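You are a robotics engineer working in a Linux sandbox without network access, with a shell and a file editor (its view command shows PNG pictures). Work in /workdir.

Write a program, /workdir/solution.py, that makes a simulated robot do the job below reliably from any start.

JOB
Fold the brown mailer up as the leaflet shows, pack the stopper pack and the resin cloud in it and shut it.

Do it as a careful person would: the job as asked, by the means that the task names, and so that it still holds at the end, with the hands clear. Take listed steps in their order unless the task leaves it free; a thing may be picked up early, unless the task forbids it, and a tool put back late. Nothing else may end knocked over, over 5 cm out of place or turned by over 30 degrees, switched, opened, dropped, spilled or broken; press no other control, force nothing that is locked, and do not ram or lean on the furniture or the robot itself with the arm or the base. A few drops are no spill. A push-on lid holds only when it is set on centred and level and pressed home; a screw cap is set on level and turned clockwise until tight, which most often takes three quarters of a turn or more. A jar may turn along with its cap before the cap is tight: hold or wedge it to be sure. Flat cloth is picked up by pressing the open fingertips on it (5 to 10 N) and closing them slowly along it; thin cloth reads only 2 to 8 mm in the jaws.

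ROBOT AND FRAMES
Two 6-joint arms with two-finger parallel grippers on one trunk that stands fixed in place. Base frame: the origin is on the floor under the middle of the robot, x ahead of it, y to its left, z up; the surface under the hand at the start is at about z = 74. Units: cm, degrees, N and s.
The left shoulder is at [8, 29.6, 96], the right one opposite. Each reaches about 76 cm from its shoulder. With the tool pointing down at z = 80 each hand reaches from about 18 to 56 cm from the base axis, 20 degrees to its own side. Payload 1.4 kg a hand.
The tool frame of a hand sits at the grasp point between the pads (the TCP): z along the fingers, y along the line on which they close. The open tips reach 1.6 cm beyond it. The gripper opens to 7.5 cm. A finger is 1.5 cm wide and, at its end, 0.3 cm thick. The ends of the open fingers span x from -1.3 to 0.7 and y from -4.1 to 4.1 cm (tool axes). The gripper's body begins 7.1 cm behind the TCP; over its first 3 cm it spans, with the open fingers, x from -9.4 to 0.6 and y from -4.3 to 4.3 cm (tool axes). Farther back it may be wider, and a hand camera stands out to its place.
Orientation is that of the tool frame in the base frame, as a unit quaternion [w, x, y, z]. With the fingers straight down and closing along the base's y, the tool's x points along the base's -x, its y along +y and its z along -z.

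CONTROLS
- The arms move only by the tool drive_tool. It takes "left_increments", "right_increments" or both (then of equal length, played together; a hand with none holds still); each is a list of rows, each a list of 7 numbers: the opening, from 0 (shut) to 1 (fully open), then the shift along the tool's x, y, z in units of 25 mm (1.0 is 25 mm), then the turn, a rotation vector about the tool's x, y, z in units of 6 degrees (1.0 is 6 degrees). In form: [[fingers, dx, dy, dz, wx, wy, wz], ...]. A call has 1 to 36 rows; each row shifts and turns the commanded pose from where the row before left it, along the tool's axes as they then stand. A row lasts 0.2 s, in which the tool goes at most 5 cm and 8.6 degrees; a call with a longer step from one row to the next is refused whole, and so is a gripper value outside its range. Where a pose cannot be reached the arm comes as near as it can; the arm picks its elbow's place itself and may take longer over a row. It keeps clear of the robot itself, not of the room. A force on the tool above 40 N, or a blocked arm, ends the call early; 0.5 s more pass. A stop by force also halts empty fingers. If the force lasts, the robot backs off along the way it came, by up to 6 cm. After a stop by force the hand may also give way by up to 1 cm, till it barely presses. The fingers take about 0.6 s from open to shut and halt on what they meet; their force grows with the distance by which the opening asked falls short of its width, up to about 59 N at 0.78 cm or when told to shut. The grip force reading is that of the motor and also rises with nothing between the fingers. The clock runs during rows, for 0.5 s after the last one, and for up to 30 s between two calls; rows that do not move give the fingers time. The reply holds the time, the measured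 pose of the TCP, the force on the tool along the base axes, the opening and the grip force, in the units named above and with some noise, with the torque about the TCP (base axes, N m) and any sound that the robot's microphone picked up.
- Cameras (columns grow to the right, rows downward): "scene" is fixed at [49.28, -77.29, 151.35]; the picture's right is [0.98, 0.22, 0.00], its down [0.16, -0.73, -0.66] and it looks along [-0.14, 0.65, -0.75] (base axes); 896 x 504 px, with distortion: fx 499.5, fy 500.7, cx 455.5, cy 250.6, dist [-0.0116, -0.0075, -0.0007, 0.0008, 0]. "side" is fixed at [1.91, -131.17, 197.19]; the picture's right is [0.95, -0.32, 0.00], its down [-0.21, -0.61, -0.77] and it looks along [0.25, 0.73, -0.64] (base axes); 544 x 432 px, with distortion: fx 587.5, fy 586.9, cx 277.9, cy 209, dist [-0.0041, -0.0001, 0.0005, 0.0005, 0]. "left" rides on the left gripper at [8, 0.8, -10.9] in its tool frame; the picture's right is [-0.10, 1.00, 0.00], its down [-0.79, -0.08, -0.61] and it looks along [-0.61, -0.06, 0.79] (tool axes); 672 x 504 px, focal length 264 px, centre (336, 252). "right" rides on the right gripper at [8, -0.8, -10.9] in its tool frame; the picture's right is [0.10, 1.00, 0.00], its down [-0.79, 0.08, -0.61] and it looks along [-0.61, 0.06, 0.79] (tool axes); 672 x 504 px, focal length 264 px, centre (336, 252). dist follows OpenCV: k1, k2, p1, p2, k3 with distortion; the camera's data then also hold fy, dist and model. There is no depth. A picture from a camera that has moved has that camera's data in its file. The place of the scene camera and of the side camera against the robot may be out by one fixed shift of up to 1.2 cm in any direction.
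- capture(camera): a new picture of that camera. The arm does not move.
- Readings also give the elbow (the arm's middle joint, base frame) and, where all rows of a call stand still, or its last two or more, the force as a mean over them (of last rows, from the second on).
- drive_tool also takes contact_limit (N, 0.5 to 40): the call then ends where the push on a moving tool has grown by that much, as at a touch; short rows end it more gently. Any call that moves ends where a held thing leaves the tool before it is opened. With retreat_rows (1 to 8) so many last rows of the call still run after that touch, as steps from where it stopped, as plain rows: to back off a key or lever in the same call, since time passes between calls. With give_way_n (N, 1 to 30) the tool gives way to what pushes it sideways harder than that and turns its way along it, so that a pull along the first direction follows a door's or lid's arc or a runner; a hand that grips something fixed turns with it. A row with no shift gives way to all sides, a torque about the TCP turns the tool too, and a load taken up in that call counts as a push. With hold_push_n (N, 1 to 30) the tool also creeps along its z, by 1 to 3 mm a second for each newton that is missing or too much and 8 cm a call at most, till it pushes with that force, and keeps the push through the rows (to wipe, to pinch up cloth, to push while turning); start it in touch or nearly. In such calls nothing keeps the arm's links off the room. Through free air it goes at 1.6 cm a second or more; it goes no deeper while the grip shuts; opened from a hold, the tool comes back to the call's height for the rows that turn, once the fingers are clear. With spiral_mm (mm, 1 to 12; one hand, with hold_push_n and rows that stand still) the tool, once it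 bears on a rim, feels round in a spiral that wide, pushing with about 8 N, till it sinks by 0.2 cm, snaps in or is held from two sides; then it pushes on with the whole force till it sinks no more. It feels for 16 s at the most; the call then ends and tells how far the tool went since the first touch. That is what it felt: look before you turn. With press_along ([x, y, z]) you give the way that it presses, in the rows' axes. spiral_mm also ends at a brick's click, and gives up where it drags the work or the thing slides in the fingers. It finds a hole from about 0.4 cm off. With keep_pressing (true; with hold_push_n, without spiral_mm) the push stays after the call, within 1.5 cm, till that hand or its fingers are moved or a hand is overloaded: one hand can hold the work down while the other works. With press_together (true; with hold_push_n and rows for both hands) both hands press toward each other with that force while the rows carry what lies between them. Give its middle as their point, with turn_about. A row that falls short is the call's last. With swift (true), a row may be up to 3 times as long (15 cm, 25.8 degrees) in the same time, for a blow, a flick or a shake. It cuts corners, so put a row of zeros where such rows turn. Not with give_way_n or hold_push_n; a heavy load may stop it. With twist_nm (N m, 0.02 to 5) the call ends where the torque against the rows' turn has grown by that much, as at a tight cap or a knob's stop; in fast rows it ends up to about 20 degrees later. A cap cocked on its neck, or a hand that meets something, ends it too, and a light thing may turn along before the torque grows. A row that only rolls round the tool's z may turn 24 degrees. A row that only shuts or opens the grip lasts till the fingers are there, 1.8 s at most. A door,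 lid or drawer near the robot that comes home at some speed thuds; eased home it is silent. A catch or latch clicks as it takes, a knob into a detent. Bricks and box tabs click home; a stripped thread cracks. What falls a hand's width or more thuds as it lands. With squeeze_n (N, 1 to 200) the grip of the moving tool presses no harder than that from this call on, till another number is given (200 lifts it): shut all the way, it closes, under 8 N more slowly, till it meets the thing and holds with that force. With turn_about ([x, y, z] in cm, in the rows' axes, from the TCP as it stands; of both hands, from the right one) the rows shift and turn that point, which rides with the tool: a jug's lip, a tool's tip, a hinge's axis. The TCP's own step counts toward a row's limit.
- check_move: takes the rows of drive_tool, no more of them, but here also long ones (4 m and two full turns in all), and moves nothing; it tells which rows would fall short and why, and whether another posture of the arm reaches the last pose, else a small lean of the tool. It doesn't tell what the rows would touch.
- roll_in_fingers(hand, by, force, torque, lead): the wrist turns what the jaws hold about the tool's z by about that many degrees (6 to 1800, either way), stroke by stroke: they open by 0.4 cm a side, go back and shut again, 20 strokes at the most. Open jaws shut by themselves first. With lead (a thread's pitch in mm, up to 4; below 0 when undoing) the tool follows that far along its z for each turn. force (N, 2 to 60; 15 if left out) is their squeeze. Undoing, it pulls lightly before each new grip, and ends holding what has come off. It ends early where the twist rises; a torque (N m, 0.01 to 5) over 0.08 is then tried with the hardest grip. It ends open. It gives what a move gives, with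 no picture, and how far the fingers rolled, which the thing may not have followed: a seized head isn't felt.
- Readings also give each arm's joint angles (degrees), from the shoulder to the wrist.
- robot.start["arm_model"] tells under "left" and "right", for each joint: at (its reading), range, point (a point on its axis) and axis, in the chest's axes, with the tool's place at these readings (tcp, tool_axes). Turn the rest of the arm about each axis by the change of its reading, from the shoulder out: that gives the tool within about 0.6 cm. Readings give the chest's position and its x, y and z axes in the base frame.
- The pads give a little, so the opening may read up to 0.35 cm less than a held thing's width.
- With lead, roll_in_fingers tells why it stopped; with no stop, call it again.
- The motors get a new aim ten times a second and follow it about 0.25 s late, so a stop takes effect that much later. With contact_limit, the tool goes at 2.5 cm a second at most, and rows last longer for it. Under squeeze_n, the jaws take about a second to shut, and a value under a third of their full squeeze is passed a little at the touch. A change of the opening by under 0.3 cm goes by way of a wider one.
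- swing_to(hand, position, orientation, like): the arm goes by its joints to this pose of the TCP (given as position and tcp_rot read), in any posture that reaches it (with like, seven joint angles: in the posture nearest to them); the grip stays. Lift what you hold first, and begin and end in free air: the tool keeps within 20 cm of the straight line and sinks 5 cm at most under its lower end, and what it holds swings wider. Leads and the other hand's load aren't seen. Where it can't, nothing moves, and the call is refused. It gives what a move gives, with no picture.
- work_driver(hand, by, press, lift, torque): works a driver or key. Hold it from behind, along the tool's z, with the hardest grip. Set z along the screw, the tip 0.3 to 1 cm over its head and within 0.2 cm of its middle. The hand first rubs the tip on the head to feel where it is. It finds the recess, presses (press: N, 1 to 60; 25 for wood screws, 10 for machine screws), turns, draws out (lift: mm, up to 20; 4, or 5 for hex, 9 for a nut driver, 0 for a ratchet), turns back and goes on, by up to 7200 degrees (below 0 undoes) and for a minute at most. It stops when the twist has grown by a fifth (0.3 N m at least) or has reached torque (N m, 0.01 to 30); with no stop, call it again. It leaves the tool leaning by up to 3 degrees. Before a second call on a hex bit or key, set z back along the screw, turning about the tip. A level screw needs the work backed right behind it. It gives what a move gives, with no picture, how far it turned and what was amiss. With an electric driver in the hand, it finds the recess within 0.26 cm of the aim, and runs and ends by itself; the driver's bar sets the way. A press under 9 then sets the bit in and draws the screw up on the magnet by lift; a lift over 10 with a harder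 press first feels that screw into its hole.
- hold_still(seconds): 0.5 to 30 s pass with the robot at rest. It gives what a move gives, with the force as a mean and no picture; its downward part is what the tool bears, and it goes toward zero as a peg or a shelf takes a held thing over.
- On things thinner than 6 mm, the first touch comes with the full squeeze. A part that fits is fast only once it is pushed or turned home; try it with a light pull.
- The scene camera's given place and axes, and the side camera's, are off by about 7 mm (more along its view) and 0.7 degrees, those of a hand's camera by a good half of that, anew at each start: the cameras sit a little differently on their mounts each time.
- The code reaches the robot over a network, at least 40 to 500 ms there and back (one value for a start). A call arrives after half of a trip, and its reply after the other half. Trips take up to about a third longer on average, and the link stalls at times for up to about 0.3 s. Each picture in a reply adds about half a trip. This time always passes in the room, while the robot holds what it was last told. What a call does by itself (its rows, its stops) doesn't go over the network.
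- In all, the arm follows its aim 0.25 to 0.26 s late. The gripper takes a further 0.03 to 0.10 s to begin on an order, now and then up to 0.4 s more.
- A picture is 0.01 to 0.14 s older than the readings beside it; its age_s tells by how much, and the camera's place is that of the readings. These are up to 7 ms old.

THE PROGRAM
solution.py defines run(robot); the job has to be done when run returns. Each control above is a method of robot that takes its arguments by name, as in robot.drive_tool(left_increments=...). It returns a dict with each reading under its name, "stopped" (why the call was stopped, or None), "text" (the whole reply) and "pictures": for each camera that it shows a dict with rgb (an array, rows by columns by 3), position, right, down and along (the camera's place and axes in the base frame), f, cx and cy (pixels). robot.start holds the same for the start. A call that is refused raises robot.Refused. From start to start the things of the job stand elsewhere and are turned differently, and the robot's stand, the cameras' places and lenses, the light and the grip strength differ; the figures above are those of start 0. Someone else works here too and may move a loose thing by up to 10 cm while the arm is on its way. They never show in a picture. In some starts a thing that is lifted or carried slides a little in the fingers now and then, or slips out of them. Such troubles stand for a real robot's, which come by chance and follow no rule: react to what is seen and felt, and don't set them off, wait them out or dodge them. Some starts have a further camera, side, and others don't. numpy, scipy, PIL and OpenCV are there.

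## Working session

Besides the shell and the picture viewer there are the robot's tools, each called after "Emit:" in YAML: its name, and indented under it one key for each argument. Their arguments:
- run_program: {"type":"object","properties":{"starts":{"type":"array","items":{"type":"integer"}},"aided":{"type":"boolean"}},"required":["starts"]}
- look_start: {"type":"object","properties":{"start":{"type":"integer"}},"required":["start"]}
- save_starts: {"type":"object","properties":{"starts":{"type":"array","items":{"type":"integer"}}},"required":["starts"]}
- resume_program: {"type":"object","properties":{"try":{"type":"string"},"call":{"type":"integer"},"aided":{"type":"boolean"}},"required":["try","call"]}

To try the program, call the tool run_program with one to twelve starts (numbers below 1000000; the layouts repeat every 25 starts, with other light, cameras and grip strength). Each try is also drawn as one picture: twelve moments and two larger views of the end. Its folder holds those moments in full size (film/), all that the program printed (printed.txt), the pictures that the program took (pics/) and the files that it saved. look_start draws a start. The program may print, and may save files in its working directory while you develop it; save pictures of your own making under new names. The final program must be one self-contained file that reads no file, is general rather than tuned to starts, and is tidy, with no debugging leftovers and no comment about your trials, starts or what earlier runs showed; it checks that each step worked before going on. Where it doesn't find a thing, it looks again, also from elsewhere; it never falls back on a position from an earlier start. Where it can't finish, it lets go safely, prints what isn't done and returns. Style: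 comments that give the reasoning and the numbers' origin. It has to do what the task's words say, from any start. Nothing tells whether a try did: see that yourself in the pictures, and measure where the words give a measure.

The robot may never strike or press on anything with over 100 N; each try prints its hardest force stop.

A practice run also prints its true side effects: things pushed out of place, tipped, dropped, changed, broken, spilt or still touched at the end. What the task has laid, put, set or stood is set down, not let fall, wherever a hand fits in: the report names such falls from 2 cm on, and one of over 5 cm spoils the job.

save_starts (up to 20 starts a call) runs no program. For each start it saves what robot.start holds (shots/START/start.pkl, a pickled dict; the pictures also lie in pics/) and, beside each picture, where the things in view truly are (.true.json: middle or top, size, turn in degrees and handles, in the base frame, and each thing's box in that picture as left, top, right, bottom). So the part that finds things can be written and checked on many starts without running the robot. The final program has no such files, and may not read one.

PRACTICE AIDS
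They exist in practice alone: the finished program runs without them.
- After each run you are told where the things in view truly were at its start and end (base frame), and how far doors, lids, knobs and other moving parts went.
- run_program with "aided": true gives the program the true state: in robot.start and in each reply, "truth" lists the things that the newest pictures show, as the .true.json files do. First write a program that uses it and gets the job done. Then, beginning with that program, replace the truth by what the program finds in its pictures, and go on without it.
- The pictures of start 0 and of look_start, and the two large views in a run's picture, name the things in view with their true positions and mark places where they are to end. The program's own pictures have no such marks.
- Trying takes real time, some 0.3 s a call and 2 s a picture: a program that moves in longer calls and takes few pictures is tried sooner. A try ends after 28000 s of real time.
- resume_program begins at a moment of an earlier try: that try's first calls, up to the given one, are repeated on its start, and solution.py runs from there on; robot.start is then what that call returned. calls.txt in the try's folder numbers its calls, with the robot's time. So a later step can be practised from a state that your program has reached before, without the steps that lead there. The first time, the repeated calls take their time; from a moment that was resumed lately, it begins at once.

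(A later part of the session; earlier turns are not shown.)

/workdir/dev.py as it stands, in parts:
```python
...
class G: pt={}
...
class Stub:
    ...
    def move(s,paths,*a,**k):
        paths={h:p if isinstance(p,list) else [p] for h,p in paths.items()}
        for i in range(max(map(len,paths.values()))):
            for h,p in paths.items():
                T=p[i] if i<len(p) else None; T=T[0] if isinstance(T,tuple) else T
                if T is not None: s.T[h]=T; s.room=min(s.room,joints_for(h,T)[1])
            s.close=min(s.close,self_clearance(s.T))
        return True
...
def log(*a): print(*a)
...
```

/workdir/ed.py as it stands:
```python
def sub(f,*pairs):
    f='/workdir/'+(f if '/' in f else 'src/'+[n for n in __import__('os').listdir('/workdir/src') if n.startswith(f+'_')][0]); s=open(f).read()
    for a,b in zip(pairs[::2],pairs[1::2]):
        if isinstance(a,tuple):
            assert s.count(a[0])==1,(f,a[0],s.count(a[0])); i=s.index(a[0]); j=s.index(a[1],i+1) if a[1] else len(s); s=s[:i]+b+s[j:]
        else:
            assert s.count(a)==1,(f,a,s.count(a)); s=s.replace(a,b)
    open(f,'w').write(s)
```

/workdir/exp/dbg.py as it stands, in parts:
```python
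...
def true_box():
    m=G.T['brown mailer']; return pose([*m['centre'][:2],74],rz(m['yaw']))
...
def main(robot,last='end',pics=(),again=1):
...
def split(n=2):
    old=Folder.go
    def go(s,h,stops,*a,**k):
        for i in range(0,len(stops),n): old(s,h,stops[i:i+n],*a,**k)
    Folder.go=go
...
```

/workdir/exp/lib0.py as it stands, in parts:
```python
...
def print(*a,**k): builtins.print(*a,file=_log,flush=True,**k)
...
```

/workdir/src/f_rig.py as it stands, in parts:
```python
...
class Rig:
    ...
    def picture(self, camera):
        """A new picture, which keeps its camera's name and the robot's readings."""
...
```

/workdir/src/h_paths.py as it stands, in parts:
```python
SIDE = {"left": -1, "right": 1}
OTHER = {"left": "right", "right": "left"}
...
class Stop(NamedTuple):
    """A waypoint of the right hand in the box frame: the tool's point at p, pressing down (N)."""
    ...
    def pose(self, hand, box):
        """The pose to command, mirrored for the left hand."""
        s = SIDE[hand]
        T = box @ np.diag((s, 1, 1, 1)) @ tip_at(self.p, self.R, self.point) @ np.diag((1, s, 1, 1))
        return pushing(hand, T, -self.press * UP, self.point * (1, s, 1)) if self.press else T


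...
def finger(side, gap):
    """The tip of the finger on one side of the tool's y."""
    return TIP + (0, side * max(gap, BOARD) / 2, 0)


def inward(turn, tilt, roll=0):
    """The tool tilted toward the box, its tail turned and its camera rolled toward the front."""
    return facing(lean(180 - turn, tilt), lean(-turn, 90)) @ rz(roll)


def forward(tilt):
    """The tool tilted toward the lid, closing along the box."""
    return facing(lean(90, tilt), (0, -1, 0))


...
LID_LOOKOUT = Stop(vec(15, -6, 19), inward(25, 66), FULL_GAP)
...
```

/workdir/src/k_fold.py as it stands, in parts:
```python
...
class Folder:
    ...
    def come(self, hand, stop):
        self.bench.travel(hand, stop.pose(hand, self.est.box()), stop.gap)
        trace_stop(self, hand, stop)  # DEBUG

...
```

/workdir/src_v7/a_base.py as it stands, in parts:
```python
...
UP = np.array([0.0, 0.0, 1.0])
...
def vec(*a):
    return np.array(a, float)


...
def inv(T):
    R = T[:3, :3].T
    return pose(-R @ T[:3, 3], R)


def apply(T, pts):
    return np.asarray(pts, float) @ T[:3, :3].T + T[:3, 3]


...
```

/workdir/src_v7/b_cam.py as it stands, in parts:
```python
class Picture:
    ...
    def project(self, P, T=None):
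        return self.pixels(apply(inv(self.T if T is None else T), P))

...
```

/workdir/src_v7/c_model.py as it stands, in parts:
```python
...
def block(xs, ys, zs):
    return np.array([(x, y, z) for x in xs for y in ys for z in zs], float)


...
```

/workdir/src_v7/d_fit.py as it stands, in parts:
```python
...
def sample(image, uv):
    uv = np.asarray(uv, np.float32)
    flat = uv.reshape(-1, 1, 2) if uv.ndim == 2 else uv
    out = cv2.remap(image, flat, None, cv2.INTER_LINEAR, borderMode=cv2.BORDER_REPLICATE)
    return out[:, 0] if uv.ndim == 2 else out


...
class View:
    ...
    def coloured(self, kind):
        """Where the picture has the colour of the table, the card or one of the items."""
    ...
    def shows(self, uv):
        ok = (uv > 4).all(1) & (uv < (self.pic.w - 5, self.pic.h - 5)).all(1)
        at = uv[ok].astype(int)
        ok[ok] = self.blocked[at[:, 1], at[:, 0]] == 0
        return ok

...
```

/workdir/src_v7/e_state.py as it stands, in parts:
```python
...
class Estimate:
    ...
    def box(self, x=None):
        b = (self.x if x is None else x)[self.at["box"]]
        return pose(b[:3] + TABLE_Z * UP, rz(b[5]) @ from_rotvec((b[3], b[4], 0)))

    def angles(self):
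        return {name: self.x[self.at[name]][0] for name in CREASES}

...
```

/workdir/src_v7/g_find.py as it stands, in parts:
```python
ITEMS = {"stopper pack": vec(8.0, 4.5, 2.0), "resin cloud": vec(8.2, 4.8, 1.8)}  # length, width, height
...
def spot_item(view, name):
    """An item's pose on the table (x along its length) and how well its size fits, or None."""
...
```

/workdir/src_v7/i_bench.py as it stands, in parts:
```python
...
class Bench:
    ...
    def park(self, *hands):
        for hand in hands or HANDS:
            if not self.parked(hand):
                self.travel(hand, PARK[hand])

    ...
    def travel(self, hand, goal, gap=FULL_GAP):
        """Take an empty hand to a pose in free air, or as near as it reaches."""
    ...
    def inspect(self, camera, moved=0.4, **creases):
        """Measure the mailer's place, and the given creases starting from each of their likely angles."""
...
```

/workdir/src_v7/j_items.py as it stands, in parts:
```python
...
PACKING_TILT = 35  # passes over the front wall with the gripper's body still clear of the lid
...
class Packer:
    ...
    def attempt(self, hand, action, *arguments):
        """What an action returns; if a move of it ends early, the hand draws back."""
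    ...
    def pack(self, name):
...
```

```bash
cd /workdir && sed -n '/^def spot_item/,/^class Table/p' src/g_find.py; cat src/i_bench.py
```

```text
def spot_item(view, name):
    """An item's pose on the table (x along its length) and how well its size fits, or None."""
    length, width, height = ITEMS[name]
    mask = cv2.morphologyEx(view.coloured(name).astype(np.uint8), cv2.MORPH_OPEN, np.ones((3, 3)))
    mask = cv2.morphologyEx(mask, cv2.MORPH_CLOSE, np.ones((7, 7)))
    found = []
    for contour in cv2.findContours(mask, cv2.RETR_EXTERNAL, cv2.CHAIN_APPROX_NONE)[0]:
        if cv2.contourArea(contour) < 60 or view.shows(contour[:, 0]).mean() < 0.9:
            continue
        # The outline takes in the sides too; the footprint is what it covers at both top and bottom.
        hull = cv2.convexHull(contour)[:, 0]
        area, foot = cv2.intersectConvexConvex(
            *(cv2.convexHull(view.pic.on_plane(hull, TABLE_Z + z).astype(np.float32)) for z in (0.1, height)))
        if area < 10:
            continue
        foot = foot[:, 0].astype(float)
        yaw = min(range(180), key=lambda a: np.ptp(foot @ (-sind(a), cosd(a))))
        local = foot @ rz(yaw)[:2, :2]
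        middle = rz(yaw)[:2, :2] @ (local.min(0) + local.max(0)) / 2
        misfit = np.abs(np.log(np.ptp(local, axis=0) / (length, width))).max()
        if misfit < 0.3 and min(np.linalg.norm(middle - ARM_BASE[h][:2]) for h in HANDS) < 80:
            found.append((flat_pose(*middle, yaw), misfit))
    return min(found, key=lambda f: f[1], default=None)


def widened(mask, size):
    return cv2.dilate(mask.astype(np.uint8), np.ones((size, size))) > 0


def signed_distance(mask):
    """Cells to the nearest marked one, below zero within the marked ones."""
    outside, within = (cv2.distanceTransform(m.astype(np.uint8), cv2.DIST_L2, 5) for m in (~mask, mask))
    return np.minimum(outside, 99) - within


class Table:


DOWN = facing(-UP, (-1, 0, 0))
PARK = {h: pose((24, -28 * SIDE[h], 97), ry(-10) @ DOWN) for h in HANDS}
SPOTS = block(range(34, 54, 2), range(-16, 28, 2), range(-150, -29, 5))  # where the mailer may be worked on
AMPLE = 18  # degrees of room in the joints beyond which more is no better


class Spot(NamedTuple):
    """A pose for the mailer, the margin of some work there, that less the cost of the way, and the margin now."""

    pose: np.ndarray
    margin: float
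    merit: float
    present: float


class Bench:
    """Knows where things are on the table and where the arms have room to work."""

    def __init__(self, rig):
        self.rig, self.est = rig, rig.est
        self.table = None
        self.items = {}

    def parked(self, hand):
        return np.abs(pose_change(self.rig.where(hand), PARK[hand])).max() < 4

    def park(self, *hands):
        for hand in hands or HANDS:
            if not self.parked(hand):
                self.travel(hand, PARK[hand])

    def leeway(self, hand, T, gap, things):
        """How near an arm comes to the table, to points on it, to anything tall and to the robot itself."""
        pts, radii = spheres(arm_capsules(hand, T)[2:])
        return min(gripper_clearance(T, gap, things), apply(T, np.vstack(gripper_pieces(gap)))[:, 2].min() - TABLE_Z,
                   (np.min([np.linalg.norm(pts[:, None] - things, axis=2).min(1), pts[:, 2] - TABLE_Z,
                            self.table.to_tall[self.table.index(pts)] + 1], 0) - radii).min(),
                   self_clearance({hand: T, OTHER[hand]: self.rig.where(OTHER[hand])}))

    def route(self, hand, goal, gap):
        """A way through free air: straight in the joints, with the ends backed out and raised as needed."""
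        def exits(T):
            raised = [pose(z * UP) @ T @ pose(-back * UP) for back, z in ((4, 2), (0, 7), (5, 12), (3, 22))]
            return [joints_for(hand, P)[0] for P in [T] + [within_reach(hand, P, 6) for P in raised]]

        things = np.vstack([apply(self.est.box(), surface_points(self.est.angles())), self.item_points()])
        starts, ends, best = exits(self.rig.aim(hand)), exits(goal), (np.inf, None)
        for i, k in sorted(np.ndindex(len(starts), len(ends)), key=sum):
            corners, path, cost = [starts[0], starts[i], ends[k], ends[0]], [], 0.3 * (i + k)
            for leg, (a, b) in enumerate(zip(corners, corners[1:])):
                # About 3 cm apart: a degree moves the tips by 0.8 cm in the first joints, 0.1 in the last.
                n = int(np.ceil(np.abs((b - a) * (0.8, 0.8, 0.7, 0.4, 0.3, 0.2)).max() / 3))
                for s in np.linspace(0, 1, n + 1)[1:]:
                    if cost < best[0]:
                        path.append((arm_chain(hand, a + s * (b - a))[0], np.interp(leg + s, (1, 2), (self.rig.gap[hand], gap))))
                        cost += max(0, 2.5 - self.leeway(hand, *path[-1], things)) ** 3
            best = min(best, (cost, path), key=lambda option: option[0])
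        if best[0] > 12: log("   route", hand, round(best[0]), len(best[1]))  # DEBUG
        return best[1] + [(goal, gap)]

    def travel(self, hand, goal, gap=FULL_GAP):
        """Take an empty hand to a pose in free air, or as near as it reaches."""
        goals = (within_reach(hand, pose(z * UP) @ goal, 4) for z in (0, 1.5, 3, 5, 8))
        goal = first_good(goals, lambda T: self_clearance({hand: T}), 1)[0]
        try:
            self.rig.move({hand: self.route(hand, goal, gap)}, 4.5, 8.4, squeeze_n=200)
        except Failed:
            self.rig.back_off(hand)
            self.rig.move({hand: self.route(hand, goal, gap)}, 3, 8.4, squeeze_n=200)
        self.rig.regain(hand)

    def look_around(self, height=107):
        """Pictures from all cameras, the hands looking ahead, outward and down in turn."""
        pictures = []
        for x, y, z, turn, tilt in ((31, 19, height, -8, 28), (26, 24, 98, 45, 15), (24, 28, 97, 0, 10)):
            self.rig.move({h: (pose((x, -y * s, z), rz(-turn * s) @ ry(-tilt) @ DOWN), FULL_GAP)
                           for h, s in SIDE.items()}, 4, 8)
            pictures += [self.rig.picture(camera) for camera in ("scene", *HANDS)]
        return pictures

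    def survey(self):
        """Find the blank, learn the arms' and cameras' errors from it, then find the items and map the table."""
        rig = self.rig
        rig.move({h: (PARK[h], FULL_GAP) for h in HANDS}, 4, 8)
        pictures = [Picture("scene", rig.robot.start["pictures"]["scene"], rig.robot.start)]
        for height in (107, 101, 96):
            pictures += self.look_around(height)
            rig.tints = {c: table_tint([p for p in pictures if p.camera == c]) for c in ("scene", *HANDS)}
            views = [rig.view(p) for p in pictures]
            everywhere = block(range(22, 66, 4), range(-30, 52, 4), range(-180, 180, 15))
            self.est.assume_box(search_mailer(views, {}, everywhere), 2, 4)
            if any([self.est.see(rig.view(p)) for p in pictures[-3:-2] + pictures[-8:-6]]):
                break
        else:
            raise Failed("the mailer was not found")
        for hand in HANDS:
            pictures += self.calibrate(hand)
        views = [rig.view(p) for p in pictures]
        for name in ITEMS:
            self.find_item(name, views)
        self.table = Table(views, np.vstack([apply(self.est.box(), surface_points({})), self.item_points()]))
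        trace_survey(self, pictures)  # DEBUG

    def calibrate(self, hand):
        """Look at the blank from close by with the wrist turned every way."""
        s, pictures = SIDE[hand], []
        for offset, tilt, sway, roll in (((0, 6, 14), 25, 0, 0), ((-6, 10, 8), 10, 15, 70), ((6, 4, 8), 35, -20, -60),
                                         ((0, 12, 8), 15, -10, -30), ((0, 0, 7), 40, 10, 30)):
            p = self.est.box()[:3, 3] + vec(*offset) * (1, -s, 1)
            way = rz(atan2d(*(p - ARM_BASE[hand])[1::-1]))
            for nearer in range(0, 21, 2):
                T = tip_at(p - 0.7 * nearer * way[:, 0], way @ ry(-tilt - nearer) @ rx(s * sway) @ rz(s * roll) @ DOWN)
                if self.room({hand: T, OTHER[hand]: PARK[OTHER[hand]]}) > 10:
                    self.rig.move({hand: T}, 4, 8)
                    pictures.append(self.rig.picture(hand))
                    if not self.est.see(self.rig.view(pictures[-1])):
                        self.relocate(hand)
                    break
        self.rig.move({hand: PARK[hand]}, 4, 8)
        return pictures

    def find_item(self, name, views=None):
        """Take the item's place from the views that agree best; look round again while none shows it."""
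        for height in (107, 101, 96, None):
            found = [f for f in (spot_item(view, name) for view in views or []) if f]
            if found:
                middle = np.median([T[:3, 3] for T, _ in found], 0)
                self.items[name] = min(found, key=lambda f: np.linalg.norm(f[0][:3, 3] - middle) + 5 * f[1])[0]
                return
            if height:
                self.park()
                views = [self.rig.view(p) for p in self.look_around(height)]
        raise Failed(f"the {name} was not found")

    def item_points(self, but=None):
        outline = block((-3.7, -1.2, 1.2, 3.7), (-2, 0, 2), (1.8,))
        return np.vstack([vec(0, 0, 0)] + [apply(T, outline) for name, T in self.items.items() if name != but])

    def relocate(self, camera, tries=None):
        """Find the mailer anew, up to 12 cm from where it was."""
        rig, B = self.rig, self.est.box()
        pictures = {c: rig.picture(c) for c in ("scene", *HANDS)}
        near = block(range(-12, 13, 3), range(-12, 13, 3), range(-45, 46, 15)) + (B[0, 3], B[1, 3], yaw_of(B))
        self.est.assume_box(search_mailer([rig.view(p) for p in pictures.values()], self.est.angles(), near), 1.5, 6)
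        for name, angle in self.est.angles().items():
            self.est.loosen(name, 0.07 * abs(angle))
        tell("relocate")  # DEBUG
        if not any([self.est.see(rig.view(pictures[c]), tries=tries) for c in ("scene", camera)]):
            raise Failed("the mailer does not look as expected")

    def inspect(self, camera, moved=0.4, **creases):
        """Measure the mailer's place, and the given creases starting from each of their likely angles."""
        self.est.loosen("box", (moved, moved, 0, 0, 0, 4 * moved))
        for name, angle in self.est.angles().items():
            # A raised wall stays wherever it is left, within some 8 degrees.
            self.est.loosen(name, 0.4 + 0.035 * abs(angle) * (name in ("front", "back", "lid")))
        for name, angles in creases.items():
            self.est.assume(name, angles[0], 6)
        tries = [dict(zip(creases, angles)) for angles in zip(*creases.values())]
        G.ask = creases  # DEBUG
        if not self.rig.look(camera, tries=tries):
            self.relocate(camera, tries)
        trace_state(self, creases)  # DEBUG
        return self.est.angles()

    def room(self, poses, enough=-np.inf):
        """The least margin of some poses: degrees in the joints, or four times the cm to anything."""
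        least = min(joints_for(h, T)[1] for h, T in poses.items())
        if least > enough:
            least = min(least, 4 * self_clearance(poses))
        if least > enough and self.table:
            pts, radii = spheres([c for h, T in poses.items() for c in arm_capsules(h, T)[3:] + hand_capsules(T)])
            least = min(least, 4 * (self.table.to_tall[self.table.index(pts)] - radii).min() + 4)
        return least

    def best_spot(self, work, B):
        """Where to move the mailer from pose B for some work."""
        table = self.table
        spots = np.vstack([(B[0, 3], B[1, 3], yaw_of(B)), SPOTS])
        way = spots - spots[0]
        way[:, 2] = wrap(way[:, 2])
        cost = 0.2 * np.linalg.norm(way[:, :2], axis=1) + 0.05 * np.abs(way[:, 2])
        # The floor's middle, and whatever is pressed on, has to be well on the table.
        pressed = [s.p for stops in work for s in stops.values() if s.press] + [(0, 0, 0)]
        limit = np.min([np.full(len(spots), AMPLE), 3 * table.depth(spots) - 9, 4 * table.depth(placed(spots, pressed)).min(1),
                        *(4 * self.elbow_room(spots[0] + s * way) + 9 * (1 - s) for s in (0.4, 0.7, 1))], 0)
        merits = np.full(len(spots), -np.inf)
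        for i in [0, *np.argsort(cost - limit)]:
            enough, least = merits.max() + cost[i], limit[i]
            for stops in work:
                if least > enough:
                    least = min(least, self.room({h: s.pose(h, flat_pose(*spots[i])) for h, s in stops.items()}, enough))
            merits[i] = least - cost[i] if least > enough else merits[i]
        best = merits.argmax()
        log("spot", spots[0].round(), "->", spots[best].round(), round(merits[best] + cost[best]), round(merits[0]))  # DEBUG
        return Spot(flat_pose(*spots[best]), merits[best] + cost[best], merits[best], merits[0])

    def better_spot(self, work, enough):
        """The best spot for some work, or None if the mailer may as well stay."""
        spot = self.best_spot(work, self.est.box())
        return spot.pose if spot.present < min(enough, spot.margin - 3) else None

    def best_hand(self, work_of, B):
        """The hand that has more room for some work, and the mailer's pose for it."""
        spots = {hand: self.best_spot(work_of(hand), B) for hand in HANDS}
        hand = max(HANDS, key=lambda h: spots[h].merit)
        return hand, spots[hand].pose

    def elbow_room(self, spots):
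        """How far the mailer would be from other things at each spot."""
        own, table = surface_points(self.est.angles()), self.table
        taken = np.zeros(table.SHAPE, bool)
        taken[table.index(self.item_points())] = True
        return np.minimum(table.to_any + 1, signed_distance(taken) - 0.5)[table.index(placed(spots, own))].min(1)

    def fingertip(self, hand, p, press=0, drag=(0, 0, 0)):
        """A pose, as upright as the reach allows, with the shut tips at p (base frame).

        drag is the way in which they pull what they press on; its friction and the joints' come to 0.8."""
        way = atan2d(*(p - ARM_BASE[hand])[1::-1])
        leans = [(sway, tilt) for tilts in (range(10, 57, 3), (0, -12, -24)) for sway in (0, -22, 22) for tilt in tilts]
        # Leaning back, the tips touch with their other corner, 1.3 cm away.
        poses = (tip_at(p - 1.3 * sind(min(tilt, 0)) * UP, rz(way) @ rx(sway) @ ry(-tilt) @ DOWN, CORNER) for sway, tilt in leans)
        T = first_good(poses, lambda T: self.room({hand: T}, 0), 14)[0]
        return pushing(hand, T, press * (0.8 * np.asarray(drag) - UP), CORNER)

    def bear_down(self, poses, force):
        """Go to poses meant to press with a force, and on until it is felt. Returns each hand's further drop."""
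        drop = dict.fromkeys(poses, 0.0)
        for _ in range(5):
            self.rig.move({h: pose(-drop[h] * UP) @ T for h, T in poses.items()}, 0.35)
            # The reading is good to some 4 N, and the arm gives about 1 cm under 20 N.
            lack = {h: force - self.rig.force(h)[2] for h in poses}
            off = [h for h in poses if not -8 < lack[h] < 3]
            if not off:
                break
            for h in off:
                drop[h] += np.clip(lack[h] / 22, -0.4, 0.35)
        return drop

    def drag(self, tracks, press):
        """Press fingertips on something and pull it along their tracks (lists of points)."""
        rig = self.rig
        rig.move({h: (self.fingertip(h, track[0] + UP), 0) for h, track in tracks.items()})
        drop = self.bear_down({h: self.fingertip(h, track[0], press) for h, track in tracks.items()}, press)
        rig.move({h: [self.fingertip(h, b - drop[h] * UP, press, (b - a) / max(np.linalg.norm(b - a), 0.2))
                      for a, b in zip(track, track[1:])] for h, track in tracks.items()}, 1.2, settle=2)
        for _ in range(3):
            # The soft arms have to lead the tips by up to 3 cm before these follow.
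            miss = {h: (track[-1] - apply(rig.where(h), CORNER)) * (1, 1, 0) for h, track in tracks.items()}
            if max(map(np.linalg.norm, miss.values())) > 0.6:
                rig.move({h: pose(np.clip(miss[h], -1, 1)) @ rig.aim(h) for h in tracks}, 0.6, settle=1)
        rig.move({h: [self.fingertip(h, apply(rig.where(h), CORNER) + z * UP) for z in (0, 2, 9)] for h in tracks}, 1.5)

    def handholds(self, stations):
        """Two points of the flat blank, well apart, where the fingertips have most room all along its way."""
        rows = (-8 if self.est.angles()["front"] < 8 else -3.5, 8, 15)
        points = np.vstack([block((-16, -10, -5, 5, 10, 16), (0,), (0.2,)), block((-5, 5), rows, (0.2,))])
        points = [p for p in points if min(self.table.depth(apply(B, p)) for B in stations) > 2]
        options = {h: [(p, [self.fingertip(h, apply(B, p)) for B in stations]) for p in points] for h in HANDS}

        def merit(pair):
            (p, lefts), (q, rights) = pair
            room = min(self.room({"left": L, "right": R}) for L, R in zip(lefts, rights))
            crossed = max(0, *(R[1, 3] - L[1, 3] for L, R in zip(lefts, rights)))
            return min(room, 14) + min(np.linalg.norm(p - q), 17) - crossed - 2 * sum(T[2, 2] for T in lefts + rights)

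        best = max(((left, right) for left in options["left"] for right in options["right"]), key=merit)
        return {hand: p for hand, (p, _) in zip(HANDS, best)}

    def slide(self, work, enough):
        """Shift and turn the flat blank with two fingertips until some work has a margin that is enough."""
        for stroke in range(9):
            goal = self.better_spot(work, enough - stroke / 2)
            if goal is None:
                return
            B = self.est.box()
            turn = abs(wrap(yaw_of(goal) - yaw_of(B)))
            # A stroke turns it by 50 degrees at most. The tips, some 11 cm out, stop about 0.6 cm short.
            share = 1 / max(np.ceil(turn / 50), 1) + 0.6 / max(np.linalg.norm((goal - B)[:3, 3]) + 0.2 * turn, 0.6)
            stations = [between(B, goal, s) for s in np.linspace(0, share, 7)]
            holds = self.handholds(stations[::3])
            log("slide", *holds.values())  # DEBUG
            self.park("right")
            for hand in HANDS:
                self.travel(hand, self.fingertip(hand, apply(B, holds[hand]) + 9 * UP), 0)
            self.inspect("right")
            if np.linalg.norm(self.est.box()[:3, 3] - B[:3, 3]) < 1:
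                self.drag({h: [apply(T, p) for T in stations] for h, p in holds.items()}, 10)
                self.est.assume_box(stations[-1], 1.2, 6)
                self.inspect("left")
```

```bash
cd /workdir && python3 - <<'E'
from ed import sub
sub('j','''        rig.move({hand: taken @ pose(-3 * UP)}, 2)
        rig.move({hand: taken}, 0.8)
''','''        for back, step in ((3, 2), (0, 0.8)):
            rig.move({hand: taken @ pose(-back * UP)}, step)
            if self.has_moved(hand, name):
                rig.move({hand: taken @ pose(-8 * UP)})
                return False
''',
'''    def places(self, name, zone):''','''    def has_moved(self, hand, name):
        """True if an item that the hand is about to take is seen elsewhere."""
        found = spot_item(self.rig.view(self.rig.picture(hand)), name)
        log("moved", found and np.linalg.norm((found[0] - self.bench.items[name])[:3, 3]).round(1))  # DEBUG
        return found is not None and np.linalg.norm((found[0] - self.bench.items[name])[:3, 3]) > 1.6

    def places(self, name, zone):''',
('''    def in_box(self, hand, name):''','''    def pack(self'''),'''    def look_in(self, hand):
        """For each item the points over the box's floor, 16 to a square cm, at which its top shows."""
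        rig = self.rig
        self.bench.travel(hand, Stop(vec(2, -2.5, 17), forward(PACKING_TILT)).pose(hand, self.est.box()))
        self.bench.inspect(hand, 0.8)
        view = rig.view(rig.picture(hand))
        points = block(np.arange(-7.5, 7.6, 0.25), np.arange(-4.5, 5.6, 0.25), (2.2,))
        pixels = view.pic.project(apply(self.est.box(), points))
        return {name: points[sample(view.coloured(name).astype(np.float32), pixels) > 0.5] for name in ITEMS}

    def in_box(self, hand, name):
        """The front wall hides part of an item; 25 to 30 square cm of it show."""
        area = len(self.look_in(hand)[name]) / 16
        log("in box", name, area)  # DEBUG
        return area > 8

    def push_back(self, hand):
        """An item that has slid 1.5 cm off the back wall is in the tuck flap's way, so half of that is put right."""
        for name, points in self.look_in(hand).items():
            log("rear", name, len(points) and np.percentile(points[:, 1], 98), name in G.seen and apply(inv(true_box()), np.array(G.T[name]["centre"])))  # DEBUG
            if len(points) > 50 and np.percentile(points[:, 1], 98) < REAR:
                stops = shove(np.clip(SIDE[hand] * np.median(points[:, 0]), -3.5, 3.5))
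                path = [(s.pose(hand, self.est.box()), s.gap) for s in stops]
                self.bench.travel(hand, *path[0])
                self.attempt(hand, lambda h: self.rig.move({h: path}, 0.7))

''',
'''PACK_WORK =''','''def shove(u):
    """The jaws go down astride the front wall, the inner finger along it, which then pushes an item back."""
    return [Stop(vec(u + max(z - 5, 0) / 2, v, z), inward(0, 25), 4, finger(-1, 4))
            for v, z in ((-3.8, 10), (-3.8, 4.5), (-5.3, 3.5), (-5.2, 1.4), (-3.6, 1.4), (-3.6, 1.4), (-4.2, 1.6), (-4, 10))]


REAR = 3.9
PACK_WORK =''')
sub('l','''        bench.park(OTHER[hand])
        folder.come(hand, LID_LOOKOUT)''','''        bench.park(OTHER[hand])
        if bench.est.angles()["tuck"] < 20:
            self.packer.push_back(hand)
        folder.come(hand, LID_LOOKOUT)''')
E
grep -n "^def sample" -A8 src/*.py | head -12; python3 - <<'E'
exec(open('/workdir/dev.py').read().split('def load')[0])
s=shove(3)[3]; T=s.pose('right',np.eye(4)); print([apply(T,finger(k,4)) for k in (-1,1)])
E
cat > exp/e2.py <<'E'
def run(robot):
    global REAR
    REAR=4.6
    main(robot)
E
./mk exp/e2.py; sed -i "s/        elif l.startswith('in box')/        elif l.startswith('moved'): o.append('m'+w[1][:3])\n        elif l.startswith('in box')/" brief
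```

```text
src/d_fit.py:13:def sample(image, uv):
src/d_fit.py-14-    uv = np.asarray(uv, np.float32)
src/d_fit.py-15-    flat = uv.reshape(-1, 1, 2) if uv.ndim == 2 else uv
src/d_fit.py-16-    out = cv2.remap(image, flat, None, cv2.INTER_LINEAR, borderMode=cv2.BORDER_REPLICATE)
src/d_fit.py-17-    return out[:, 0] if uv.ndim == 2 else out
src/d_fit.py-18-
src/d_fit.py-19-
src/d_fit.py-20-def fingertip_pixel(pic, guess):
src/d_fit.py-21-    """End of the dark finger that enters the window round the guess from below, or None."""
[array([ 3. , -5.2,  1.4]), array([ 3. , -9.2,  1.4])]
```

Emit:
run_program:
  starts: [50,53,54,58,59,62,63,64,69,70,71,73]
  aided: true

```text
start 50: the program ran to its end; ended at 1036 s after 350 calls; force stops 0; side effects: none; picture: runs/087_start50/film.png
truly, at the start (base frame, cm): brown mailer middle [44.7, 9.5, 74.1], turned -96.0 degrees; stopper pack middle [35.6, -30.9, 75.0], turned 92.0 degrees; brown mailer inside top [45.1, 9.5, 74.3], turned -96.0 degrees; resin cloud middle [40.2, 46.5, 74.9], turned -17.0 degrees; brown mailer right front ear middle [35.5, -0.4, 74.1], turned to -0.0 degrees (shut 90.0, open 0.0); brown mailer left front ear middle [37.7, 21.0, 74.1], turned to -0.0 degrees (shut 90.0, open 0.0); brown mailer front wall middle [36.5, 10.3, 74.1], turned to 0.0 degrees (shut 90.0, open 0.0); brown mailer right inner wall middle [42.9, -9.3, 74.1], turned to -0.0 degrees (shut 90.0, open 0.0); brown mailer right wall top middle [43.2, -5.9, 74.1], turned to -0.0 degrees (shut 90.0, open 0.0); brown mailer right outer wall middle [43.5, -2.4, 74.1], turned to -0.0 degrees (shut 90.0, open 0.0); brown mailer left outer wall middle [45.9, 21.5, 74.1], turned to -0.0 degrees (shut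 90.0, open 0.0); brown mailer left wall top middle [46.3, 24.9, 74.1], turned to -0.0 degrees (shut 90.0, open 0.0); brown mailer left inner wall middle [46.6, 28.3, 74.1], turned to -0.0 degrees (shut 90.0, open 0.0); brown mailer right back ear middle [51.8, -2.0, 74.1], turned to 0.0 degrees (shut 90.0, open 0.0); brown mailer left back ear middle [53.9, 19.4, 74.1], turned to 0.0 degrees (shut 90.0, open 0.0); brown mailer back wall middle [53.0, 8.7, 74.1], turned to -0.0 degrees (shut 90.0, open 0.0)
truly, at the end (base frame, cm): brown mailer middle [46.6, 4.3, 74.1], turned -104.0 degrees; stopper pack middle [46.5, 0.9, 75.3], turned 164.0 degrees; resin cloud middle [48.2, 7.7, 75.2], turned -13.0 degrees; brown mailer left front ear middle [45.8, 13.2, 77.2], turned to 89.5 degrees (shut 90.0, open 0.0); brown mailer left wall top middle [48.7, 12.5, 80.5], turned to 80.2 degrees (shut 90.0, open 0.0); round mirror middle [47.5, -38.0, 74.7], turned -90.0 degrees; long gold ray middle [35.9, -50.7, 74.6], turned 93.0 degrees; brown mailer front wall middle [41.6, 5.5, 77.3], turned to 89.1 degrees (shut 90.0, open 0.0); brown mailer left outer wall middle [48.7, 12.8, 77.3], turned to 89.6 degrees (shut 90.0, open 0.0); brown mailer right wall top middle [44.5, -4.0, 80.5], turned to 80.7 degrees (shut 90.0, open 0.0); brown mailer tuck flap middle [41.9, 5.4, 77.2], turned to 88.2 degrees (shut 90.0, open 0.0); brown mailer left inner wall middle [48.6, 12.2, 77.5], turned to 99.0 degrees (shut 90.0, open 0.0); brown mailer left lid wing middle [48.6, 11.6, 77.9], turned to 91.1 degrees (shut 90.0, open 0.0); brown mailer right front ear middle [41.7, -3.3, 77.2], turned to 89.5 degrees (shut 90.0, open 0.0); long gold ray middle [41.1, -50.7, 74.6], turned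 88.0 degrees; brown mailer right outer wall middle [44.5, -4.3, 77.3], turned to 89.6 degrees (shut 90.0, open 0.0)
truly, parts that move: brown mailer right front ear turns from 90 (shut) to 0 (open) degrees: -0 at the start, -7 to 155.3 on the way, 89.5 at the end; brown mailer left front ear turns from 90 (shut) to 0 (open) degrees: -0 at the start, -7 to 162.2 on the way, 89.5 at the end; brown mailer front wall turns from 90 (shut) to 0 (open) degrees: 0 at the start, 0 to 139.9 on the way, 89.1 at the end; brown mailer right inner wall turns from 90 (shut) to 0 (open) degrees: -0 at the start, -0 to 108.1 on the way, 98.6 at the end; brown mailer right wall top turns from 90 (shut) to 0 (open) degrees: -0 at the start, -0.1 to 98.7 on the way, 80.7 at the end; brown mailer right outer wall turns from 90 (shut) to 0 (open) degrees: -0 at the start, -0.4 to 90.4 on the way, 89.6 at the end; brown mailer left outer wall turns from 90 (shut) to 0 (open) degrees: -0 at the start, -0 to 90.4 on the way, 89.6 at the end; brown mailer left wall top turns from 90 (shut) to 0 (open) degrees: -0 at the start, -0.5 to 92.9 on the way, 80.2 at the end

start 53: the program ran to its end; ended at 1126 s after 416 calls; force stops 0; side effects: none; picture: runs/087_start53/film.png
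truly, at the start (base frame, cm): brown mailer middle [41.8, 30.9, 74.1], turned -25.0 degrees; stopper pack middle [54.5, 6.9, 75.0], turned 42.0 degrees; brown mailer inside top [41.9, 31.3, 74.3], turned -25.0 degrees; resin cloud middle [15.2, 49.8, 74.9], turned -90.0 degrees; brown mailer left front ear middle [28.5, 28.2, 74.1], turned to -0.0 degrees (shut 90.0, open 0.0); brown mailer left wall top middle [27.8, 37.6, 74.1], turned to -0.0 degrees (shut 90.0, open 0.0); brown mailer left inner wall middle [24.7, 39.1, 74.1], turned to -0.0 degrees (shut 90.0, open 0.0); brown mailer left outer wall middle [30.9, 36.1, 74.1], turned to -0.0 degrees (shut 90.0, open 0.0); brown mailer left back ear middle [35.5, 42.9, 74.1], turned to 0.0 degrees (shut 90.0, open 0.0); brown mailer front wall middle [38.2, 23.5, 74.1], turned to 0.0 degrees (shut 90.0, open 0.0); brown mailer back wall middle [45.3, 38.4, 74.1], turned to -0.0 degrees (shut 90.0, open 0.0); brown mailer left lid wing middle [39.8, 50.1, 74.1], turned to 0.0 degrees (shut 90.0, open 0.0); brown mailer right front ear middle [48.0, 18.9, 74.1], turned to -0.0 degrees (shut 90.0, open 0.0); brown mailer lid middle [48.8, 45.8, 74.1], turned to -0.0 degrees (shut 90.0, open 0.0); brown mailer right outer wall middle [52.6, 25.8, 74.1], turned to -0.0 degrees (shut 90.0, open 0.0); brown mailer right back ear middle [55.0, 33.7, 74.1], turned to 0.0 degrees (shut 90.0, open 0.0)
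truly, at the end (base frame, cm): brown mailer middle [51.4, 8.1, 74.1], turned -66.0 degrees; stopper pack middle [50.6, 11.6, 75.3], turned 22.0 degrees; brown mailer inside top [51.8, 8.3, 74.3], turned -66.0 degrees; resin cloud middle [53.4, 5.3, 75.2], turned -156.0 degrees; brown mailer left wall top middle [48.0, 15.9, 80.5], turned to 80.8 degrees (shut 90.0, open 0.0); brown mailer left front ear middle [45.3, 14.7, 77.2], turned to 89.5 degrees (shut 90.0, open 0.0); brown mailer left outer wall middle [47.9, 16.2, 77.3], turned to 89.6 degrees (shut 90.0, open 0.0); brown mailer left inner wall middle [48.1, 15.6, 77.5], turned to 98.5 degrees (shut 90.0, open 0.0); brown mailer left lid wing middle [48.5, 15.2, 77.9], turned to 90.5 degrees (shut 90.0, open 0.0); brown mailer left back ear middle [50.6, 17.1, 77.1], turned to 89.5 degrees (shut 90.0, open 0.0); brown mailer front wall middle [46.7, 6.0, 77.3], turned to 89.1 degrees (shut 90.0, open 0.0); brown mailer tuck flap middle [46.9, 6.2, 77.2], turned to 88.2 degrees (shut 90.0, open 0.0); brown mailer lid middle [51.4, 8.1, 80.2], turned to 91.4 degrees (shut 90.0, open 0.0); brown mailer back wall middle [56.1, 10.2, 77.3], turned to 91.2 degrees (shut 90.0, open 0.0); brown mailer right front ear middle [52.2, -0.8, 77.2], turned to 89.5 degrees (shut 90.0, open 0.0); brown mailer right wall top middle [54.9, 0.3, 80.5], turned to 80.3 degrees (shut 90.0, open 0.0)
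truly, parts that move: brown mailer left front ear turns from 90 (shut) to 0 (open) degrees: -0 at the start, -9.7 to 164.3 on the way, 89.5 at the end; brown mailer left wall top turns from 90 (shut) to 0 (open) degrees: -0 at the start, -0.1 to 95 on the way, 80.8 at the end; brown mailer left inner wall turns from 90 (shut) to 0 (open) degrees: -0 at the start, -0 to 110.9 on the way, 98.5 at the end; brown mailer left outer wall turns from 90 (shut) to 0 (open) degrees: -0 at the start, -0 to 90.4 on the way, 89.6 at the end; brown mailer left back ear turns from 90 (shut) to 0 (open) degrees: 0 at the start, -17.7 to 163.6 on the way, 89.5 at the end; brown mailer front wall turns from 90 (shut) to 0 (open) degrees: 0 at the start, 0 to 141.2 on the way, 89.1 at the end; brown mailer back wall turns from 90 (shut) to 0 (open) degrees: -0 at the start, -0.2 to 140.1 on the way, 91.2 at the end; brown mailer left lid wing turns from 90 (shut) to 0 (open) degrees: 0 at the start, -9.7 to 172 on the way, 90.5 at the end

start 54: the program ran to its end; ended at 958 s after 385 calls; force stops 0; side effects: none; picture: runs/087_start54/film.png
truly, at the start (base frame, cm): brown mailer middle [40.7, -0.4, 74.1], turned -73.0 degrees; stopper pack middle [37.9, -25.5, 75.0], turned -40.0 degrees; brown mailer inside top [41.1, -0.3, 74.3], turned -73.0 degrees; resin cloud middle [49.7, 21.4, 74.9], turned 58.0 degrees; brown mailer right front ear middle [36.1, -13.1, 74.1], turned to -0.0 degrees (shut 90.0, open 0.0); brown mailer right wall top middle [45.3, -15.2, 74.1], turned to -0.0 degrees (shut 90.0, open 0.0); brown mailer right outer wall middle [44.3, -11.9, 74.1], turned to -0.0 degrees (shut 90.0, open 0.0); brown mailer right inner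 wall middle [46.4, -18.5, 74.1], turned to -0.0 degrees (shut 90.0, open 0.0); brown mailer left front ear middle [29.7, 7.4, 74.1], turned to -0.0 degrees (shut 90.0, open 0.0); brown mailer front wall middle [32.8, -2.9, 74.1], turned to 0.0 degrees (shut 90.0, open 0.0); brown mailer left wall top middle [36.1, 14.3, 74.1], turned to -0.0 degrees (shut 90.0, open 0.0); brown mailer left outer wall middle [37.1, 11.0, 74.1], turned to -0.0 degrees (shut 90.0, open 0.0); brown mailer left inner wall middle [35.1, 17.6, 74.1], turned to -0.0 degrees (shut 90.0, open 0.0); brown mailer right back ear middle [51.7, -8.3, 74.1], turned to 0.0 degrees (shut 90.0, open 0.0); brown mailer left back ear middle [45.3, 12.3, 74.1], turned to 0.0 degrees (shut 90.0, open 0.0); brown mailer back wall middle [48.7, 2.0, 74.1], turned to -0.0 degrees (shut 90.0, open 0.0)
truly, at the end (base frame, cm): brown mailer middle [49.9, -3.9, 74.1], turned -110.0 degrees; stopper pack middle [49.6, -7.0, 75.3], turned -20.0 degrees; brown mailer inside top [50.3, -4.0, 74.3], turned -110.0 degrees; resin cloud middle [51.6, -1.1, 75.2], turned -16.0 degrees; brown mailer right wall top middle [47.1, -11.9, 80.5], turned to 80.1 degrees (shut 90.0, open 0.0); brown mailer right front ear middle [44.3, -10.9, 77.2], turned to 89.5 degrees (shut 90.0, open 0.0); brown mailer right outer wall middle [47.0, -12.2, 77.3], turned to 89.6 degrees (shut 90.0, open 0.0); brown mailer right inner wall middle [47.2, -11.5, 77.5], turned to 99.2 degrees (shut 90.0, open 0.0); brown mailer right lid wing middle [47.5, -11.2, 77.9], turned to 90.4 degrees (shut 90.0, open 0.0); round mirror middle [42.5, -48.0, 74.7], turned -90.0 degrees; brown mailer right back ear middle [49.7, -12.8, 77.1], turned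 to 89.5 degrees (shut 90.0, open 0.0); brown mailer front wall middle [45.0, -2.1, 77.3], turned to 89.1 degrees (shut 90.0, open 0.0); brown mailer tuck flap middle [45.3, -2.2, 77.2], turned to 88.2 degrees (shut 90.0, open 0.0); brown mailer lid middle [49.9, -3.9, 80.2], turned to 91.4 degrees (shut 90.0, open 0.0); brown mailer left front ear middle [50.0, 5.1, 77.2], turned to 89.5 degrees (shut 90.0, open 0.0); long gold ray middle [30.9, -60.7, 74.6], turned 93.0 degrees
truly, parts that move: brown mailer right front ear turns from 90 (shut) to 0 (open) degrees: -0 at the start, -7.7 to 161.2 on the way, 89.5 at the end; brown mailer right wall top turns from 90 (shut) to 0 (open) degrees: -0 at the start, -0.1 to 98.6 on the way, 80.1 at the end; brown mailer right outer wall turns from 90 (shut) to 0 (open) degrees: -0 at the start, -1.3 to 90.4 on the way, 89.6 at the end; brown mailer right inner wall turns from 90 (shut) to 0 (open) degrees: -0 at the start, -0 to 110.3 on the way, 99.2 at the end; brown mailer left front ear turns from 90 (shut) to 0 (open) degrees: -0 at the start, -7.7 to 152.5 on the way, 89.5 at the end; brown mailer front wall turns from 90 (shut) to 0 (open) degrees: 0 at the start, 0 to 140.2 on the way, 89.1 at the end; brown mailer left wall top turns from 90 (shut) to 0 (open) degrees: -0 at the start, -0.7 to 93.5 on the way, 79.7 at the end; brown mailer left outer wall turns from 90 (shut) to 0 (open) degrees: -0 at the start, -0.1 to 90.4 on the way, 89.6 at the end

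start 58: the program ran to its end; ended at 1130 s after 372 calls; force stops 0; side effects: none; picture: runs/087_start58/film.png
truly, at the start (base frame, cm): brown mailer middle [45.1, 5.1, 74.2], turned -112.0 degrees; stopper pack middle [35.2, -32.7, 75.0], turned 92.0 degrees; brown mailer inside top [45.5, 4.9, 74.3], turned -112.0 degrees; resin cloud middle [44.9, 32.4, 74.9], turned 169.0 degrees; brown mailer right inner wall middle [38.0, -12.4, 74.2], turned to -0.0 degrees (shut 90.0, open 0.0); brown mailer right wall top middle [39.3, -9.3, 74.2], turned to -0.0 degrees (shut 90.0, open 0.0); brown mailer front wall middle [37.4, 8.2, 74.2], turned to -0.0 degrees (shut 90.0, open 0.0); brown mailer right front ear middle [33.5, -1.8, 74.2], turned to -0.0 degrees (shut 90.0, open 0.0); brown mailer right outer wall middle [40.6, -6.0, 74.2], turned to 0.0 degrees (shut 90.0, open 0.0); brown mailer left front ear middle [41.6, 18.1, 74.2], turned to -0.0 degrees (shut 90.0, open 0.0); brown mailer right back ear middle [48.6, -8.0, 74.2], turned to -0.0 degrees (shut 90.0, open 0.0); brown mailer left outer wall middle [49.6, 16.2, 74.2], turned to 0.0 degrees (shut 90.0, open 0.0); brown mailer left wall top middle [51.0, 19.4, 74.2], turned to -0.0 degrees (shut 90.0, open 0.0); brown mailer left inner wall middle [52.2, 22.6, 74.2], turned to -0.0 degrees (shut 90.0, open 0.0); brown mailer right lid wing middle [56.5, -10.4, 74.2], turned to -0.0 degrees (shut 90.0, open 0.0); brown mailer back wall middle [52.8, 1.9, 74.2], turned to -0.0 degrees (shut 90.0, open 0.0)
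truly, at the end (base frame, cm): brown mailer middle [48.1, -1.8, 74.1], turned -103.0 degrees; stopper pack middle [47.8, -4.8, 75.3], turned 166.0 degrees; brown mailer inside top [48.5, -1.9, 74.3], turned -103.0 degrees; resin cloud middle [49.3, 1.5, 75.2], turned 166.0 degrees; brown mailer right wall top middle [46.2, -10.1, 80.5], turned to 80.0 degrees (shut 90.0, open 0.0); brown mailer right front ear middle [43.3, -9.5, 77.2], turned to 89.5 degrees (shut 90.0, open 0.0); brown mailer right outer wall middle [46.1, -10.5, 77.3], turned to 89.6 degrees (shut 90.0, open 0.0); brown mailer right inner wall middle [46.3, -9.8, 77.5], turned to 99.2 degrees (shut 90.0, open 0.0); brown mailer right lid wing middle [46.5, -9.2, 77.9], turned to 93.6 degrees (shut 90.0, open 0.0); brown mailer right back ear middle [48.9, -10.8, 77.1], turned to 89.5 degrees (shut 90.0, open 0.0); brown mailer left front ear middle [47.2, 7.1, 77.2], turned to 89.5 degrees (shut 90.0, open 0.0); round mirror middle [47.5, -48.0, 74.7], turned -90.0 degrees; brown mailer left wall top middle [50.0, 6.5, 80.5], turned to 80.5 degrees (shut 90.0, open 0.0); brown mailer front wall middle [43.0, -0.7, 77.3], turned to 89.1 degrees (shut 90.0, open 0.0); brown mailer tuck flap middle [43.3, -0.7, 77.2], turned to 88.2 degrees (shut 90.0, open 0.0); brown mailer lid middle [48.1, -1.8, 80.2], turned to 91.4 degrees (shut 90.0, open 0.0)
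truly, parts that move: brown mailer right inner wall turns from 90 (shut) to 0 (open) degrees: -0 at the start, -0 to 108.7 on the way, 99.2 at the end; brown mailer right wall top turns from 90 (shut) to 0 (open) degrees: -0 at the start, -0.1 to 99 on the way, 80 at the end; brown mailer front wall turns from 90 (shut) to 0 (open) degrees: -0 at the start, -0 to 141.6 on the way, 89.1 at the end; brown mailer right front ear turns from 90 (shut) to 0 (open) degrees: -0 at the start, -10.5 to 162.5 on the way, 89.5 at the end; brown mailer right outer wall turns from 90 (shut) to 0 (open) degrees: 0 at the start, -0.2 to 90.4 on the way, 89.6 at the end; brown mailer left front ear turns from 90 (shut) to 0 (open) degrees: -0 at the start, -10.5 to 156 on the way, 89.5 at the end; brown mailer right back ear turns from 90 (shut) to 0 (open) degrees: -0 at the start, -4.4 to 153.4 on the way, 89.5 at the end; brown mailer left outer wall turns from 90 (shut) to 0 (open) degrees: 0 at the start, -0.1 to 90.4 on the way, 89.6 at the end

start 59: the program ran to its end; ended at 941 s after 364 calls; force stops 0; side effects: none; picture: runs/087_start59/film.png
truly, at the start (base frame, cm): brown mailer middle [51.5, 6.7, 74.2], turned 37.0 degrees; stopper pack middle [39.2, -24.1, 75.0], turned 158.0 degrees; brown mailer inside top [51.3, 7.0, 74.3], turned 37.0 degrees; resin cloud middle [63.6, 37.9, 74.9], turned -139.0 degrees; brown mailer left inner wall middle [36.5, -4.7, 74.2], turned to -0.0 degrees (shut 90.0, open 0.0); brown mailer left wall top middle [39.2, -2.6, 74.2], turned to -0.0 degrees (shut 90.0, open 0.0); brown mailer left outer wall middle [42.0, -0.5, 74.2], turned to 0.0 degrees (shut 90.0, open 0.0); brown mailer left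 back ear middle [38.0, 6.7, 74.2], turned to -0.0 degrees (shut 90.0, open 0.0); brown mailer left lid wing middle [33.6, 13.8, 74.2], turned to -0.0 degrees (shut 90.0, open 0.0); brown mailer left front ear middle [47.9, -6.3, 74.2], turned to -0.0 degrees (shut 90.0, open 0.0); brown mailer tuck flap middle [36.9, 26.0, 74.1], turned to 0.0 degrees (shut 90.0, open 0.0); brown mailer lid middle [41.6, 19.8, 74.2], turned to -0.0 degrees (shut 90.0, open 0.0); brown mailer back wall middle [46.5, 13.3, 74.2], turned to -0.0 degrees (shut 90.0, open 0.0); brown mailer right lid wing middle [49.6, 25.8, 74.2], turned to -0.0 degrees (shut 90.0, open 0.0); brown mailer front wall middle [56.5, 0.1, 74.2], turned to -0.0 degrees (shut 90.0, open 0.0); brown mailer right back ear middle [55.2, 19.7, 74.2], turned to -0.0 degrees (shut 90.0, open 0.0)
truly, at the end (base frame, cm): brown mailer middle [48.8, 0.8, 74.1], turned -112.0 degrees; stopper pack middle [48.2, -2.7, 75.3], turned 157.0 degrees; brown mailer inside top [49.2, 0.6, 74.3], turned -112.0 degrees; resin cloud middle [50.7, 4.0, 75.2], turned 164.0 degrees; brown mailer right wall top middle [45.6, -7.1, 80.5], turned to 80.2 degrees (shut 90.0, open 0.0); brown mailer right front ear middle [42.9, -6.0, 77.2], turned to 89.5 degrees (shut 90.0, open 0.0); brown mailer right outer wall middle [45.5, -7.4, 77.3], turned to 89.6 degrees (shut 90.0, open 0.0); brown mailer right inner wall middle [45.7, -6.8, 77.5], turned to 99.0 degrees (shut 90.0, open 0.0); brown mailer right lid wing middle [46.0, -6.4, 77.9], turned to 90.5 degrees (shut 90.0, open 0.0); brown mailer right back ear middle [48.2, -8.2, 77.1], turned to 89.5 degrees (shut 90.0, open 0.0); brown mailer left front ear middle [49.3, 9.7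, 77.2], turned to 89.5 degrees (shut 90.0, open 0.0); brown mailer front wall middle [44.0, 2.7, 77.3], turned to 89.1 degrees (shut 90.0, open 0.0); round mirror middle [52.5, -43.0, 74.7], turned -90.0 degrees; brown mailer left wall top middle [52.0, 8.6, 80.5], turned to 79.7 degrees (shut 90.0, open 0.0); brown mailer tuck flap middle [44.3, 2.6, 77.2], turned to 88.1 degrees (shut 90.0, open 0.0); long gold ray middle [40.9, -55.7, 74.6], turned 93.0 degrees
truly, parts that move: brown mailer left inner wall turns from 90 (shut) to 0 (open) degrees: -0 at the start, -0.1 to 111.1 on the way, 99.5 at the end; brown mailer left wall top turns from 90 (shut) to 0 (open) degrees: -0 at the start, -0 to 94.5 on the way, 79.7 at the end; brown mailer left outer wall turns from 90 (shut) to 0 (open) degrees: 0 at the start, -0.2 to 90.4 on the way, 89.6 at the end; brown mailer left back ear turns from 90 (shut) to 0 (open) degrees: -0 at the start, -20.4 to 165.3 on the way, 89.4 at the end; brown mailer left lid wing turns from 90 (shut) to 0 (open) degrees: -0 at the start, -26.3 to 172 on the way, 91.7 at the end; brown mailer left front ear turns from 90 (shut) to 0 (open) degrees: -0 at the start, -7.8 to 159.9 on the way, 89.5 at the end; brown mailer tuck flap turns from 90 (shut) to 0 (open) degrees: 0 at the start, 0 to 121.1 on the way, 88.1 at the end; brown mailer lid turns from 90 (shut) to 0 (open) degrees: -0 at the start, -1 to 91.5 on the way, 91.4 at the end

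start 62: the program ran to its end; ended at 1079 s after 410 calls; force stops 0; side effects: none; picture: runs/087_start62/film.png
truly, at the start (base frame, cm): brown mailer middle [43.4, 8.9, 74.2], turned -106.0 degrees; stopper pack middle [51.1, -15.8, 75.0], turned 36.0 degrees; brown mailer inside top [43.8, 8.8, 74.3], turned -106.0 degrees; resin cloud middle [41.8, 35.0, 74.9], turned 140.0 degrees; brown mailer left front ear middle [38.6, 21.5, 74.2], turned to -0.0 degrees (shut 90.0, open 0.0); brown mailer front wall middle [35.4, 11.2, 74.2], turned to -0.0 degrees (shut 90.0, open 0.0); brown mailer left outer wall middle [46.7, 20.4, 74.2], turned to 0.0 degrees (shut 90.0, open 0.0); brown mailer left wall top middle [47.7, 23.8, 74.2], turned to -0.0 degrees (shut 90.0, open 0.0); brown mailer left inner wall middle [48.7, 27.0, 74.2], turned to -0.0 degrees (shut 90.0, open 0.0); long gold ray middle [40.9, -50.7, 74.6], turned 93.0 degrees; brown mailer right front ear middle [32.5, 0.9, 74.2], turned to -0.0 degrees (shut 90.0, open 0.0); brown mailer left back ear middle [54.2, 16.9, 74.2], turned to -0.0 degrees (shut 90.0, open 0.0); long gold ray middle [46.1, -50.7, 74.6], turned 88.0 degrees; brown mailer back wall middle [51.4, 6.6, 74.2], turned to -0.0 degrees (shut 90.0, open 0.0); round mirror middle [52.5, -38.0, 74.7], turned -90.0 degrees; brown mailer right outer wall middle [40.0, -2.6, 74.2], turned to 0.0 degrees (shut 90.0, open 0.0)
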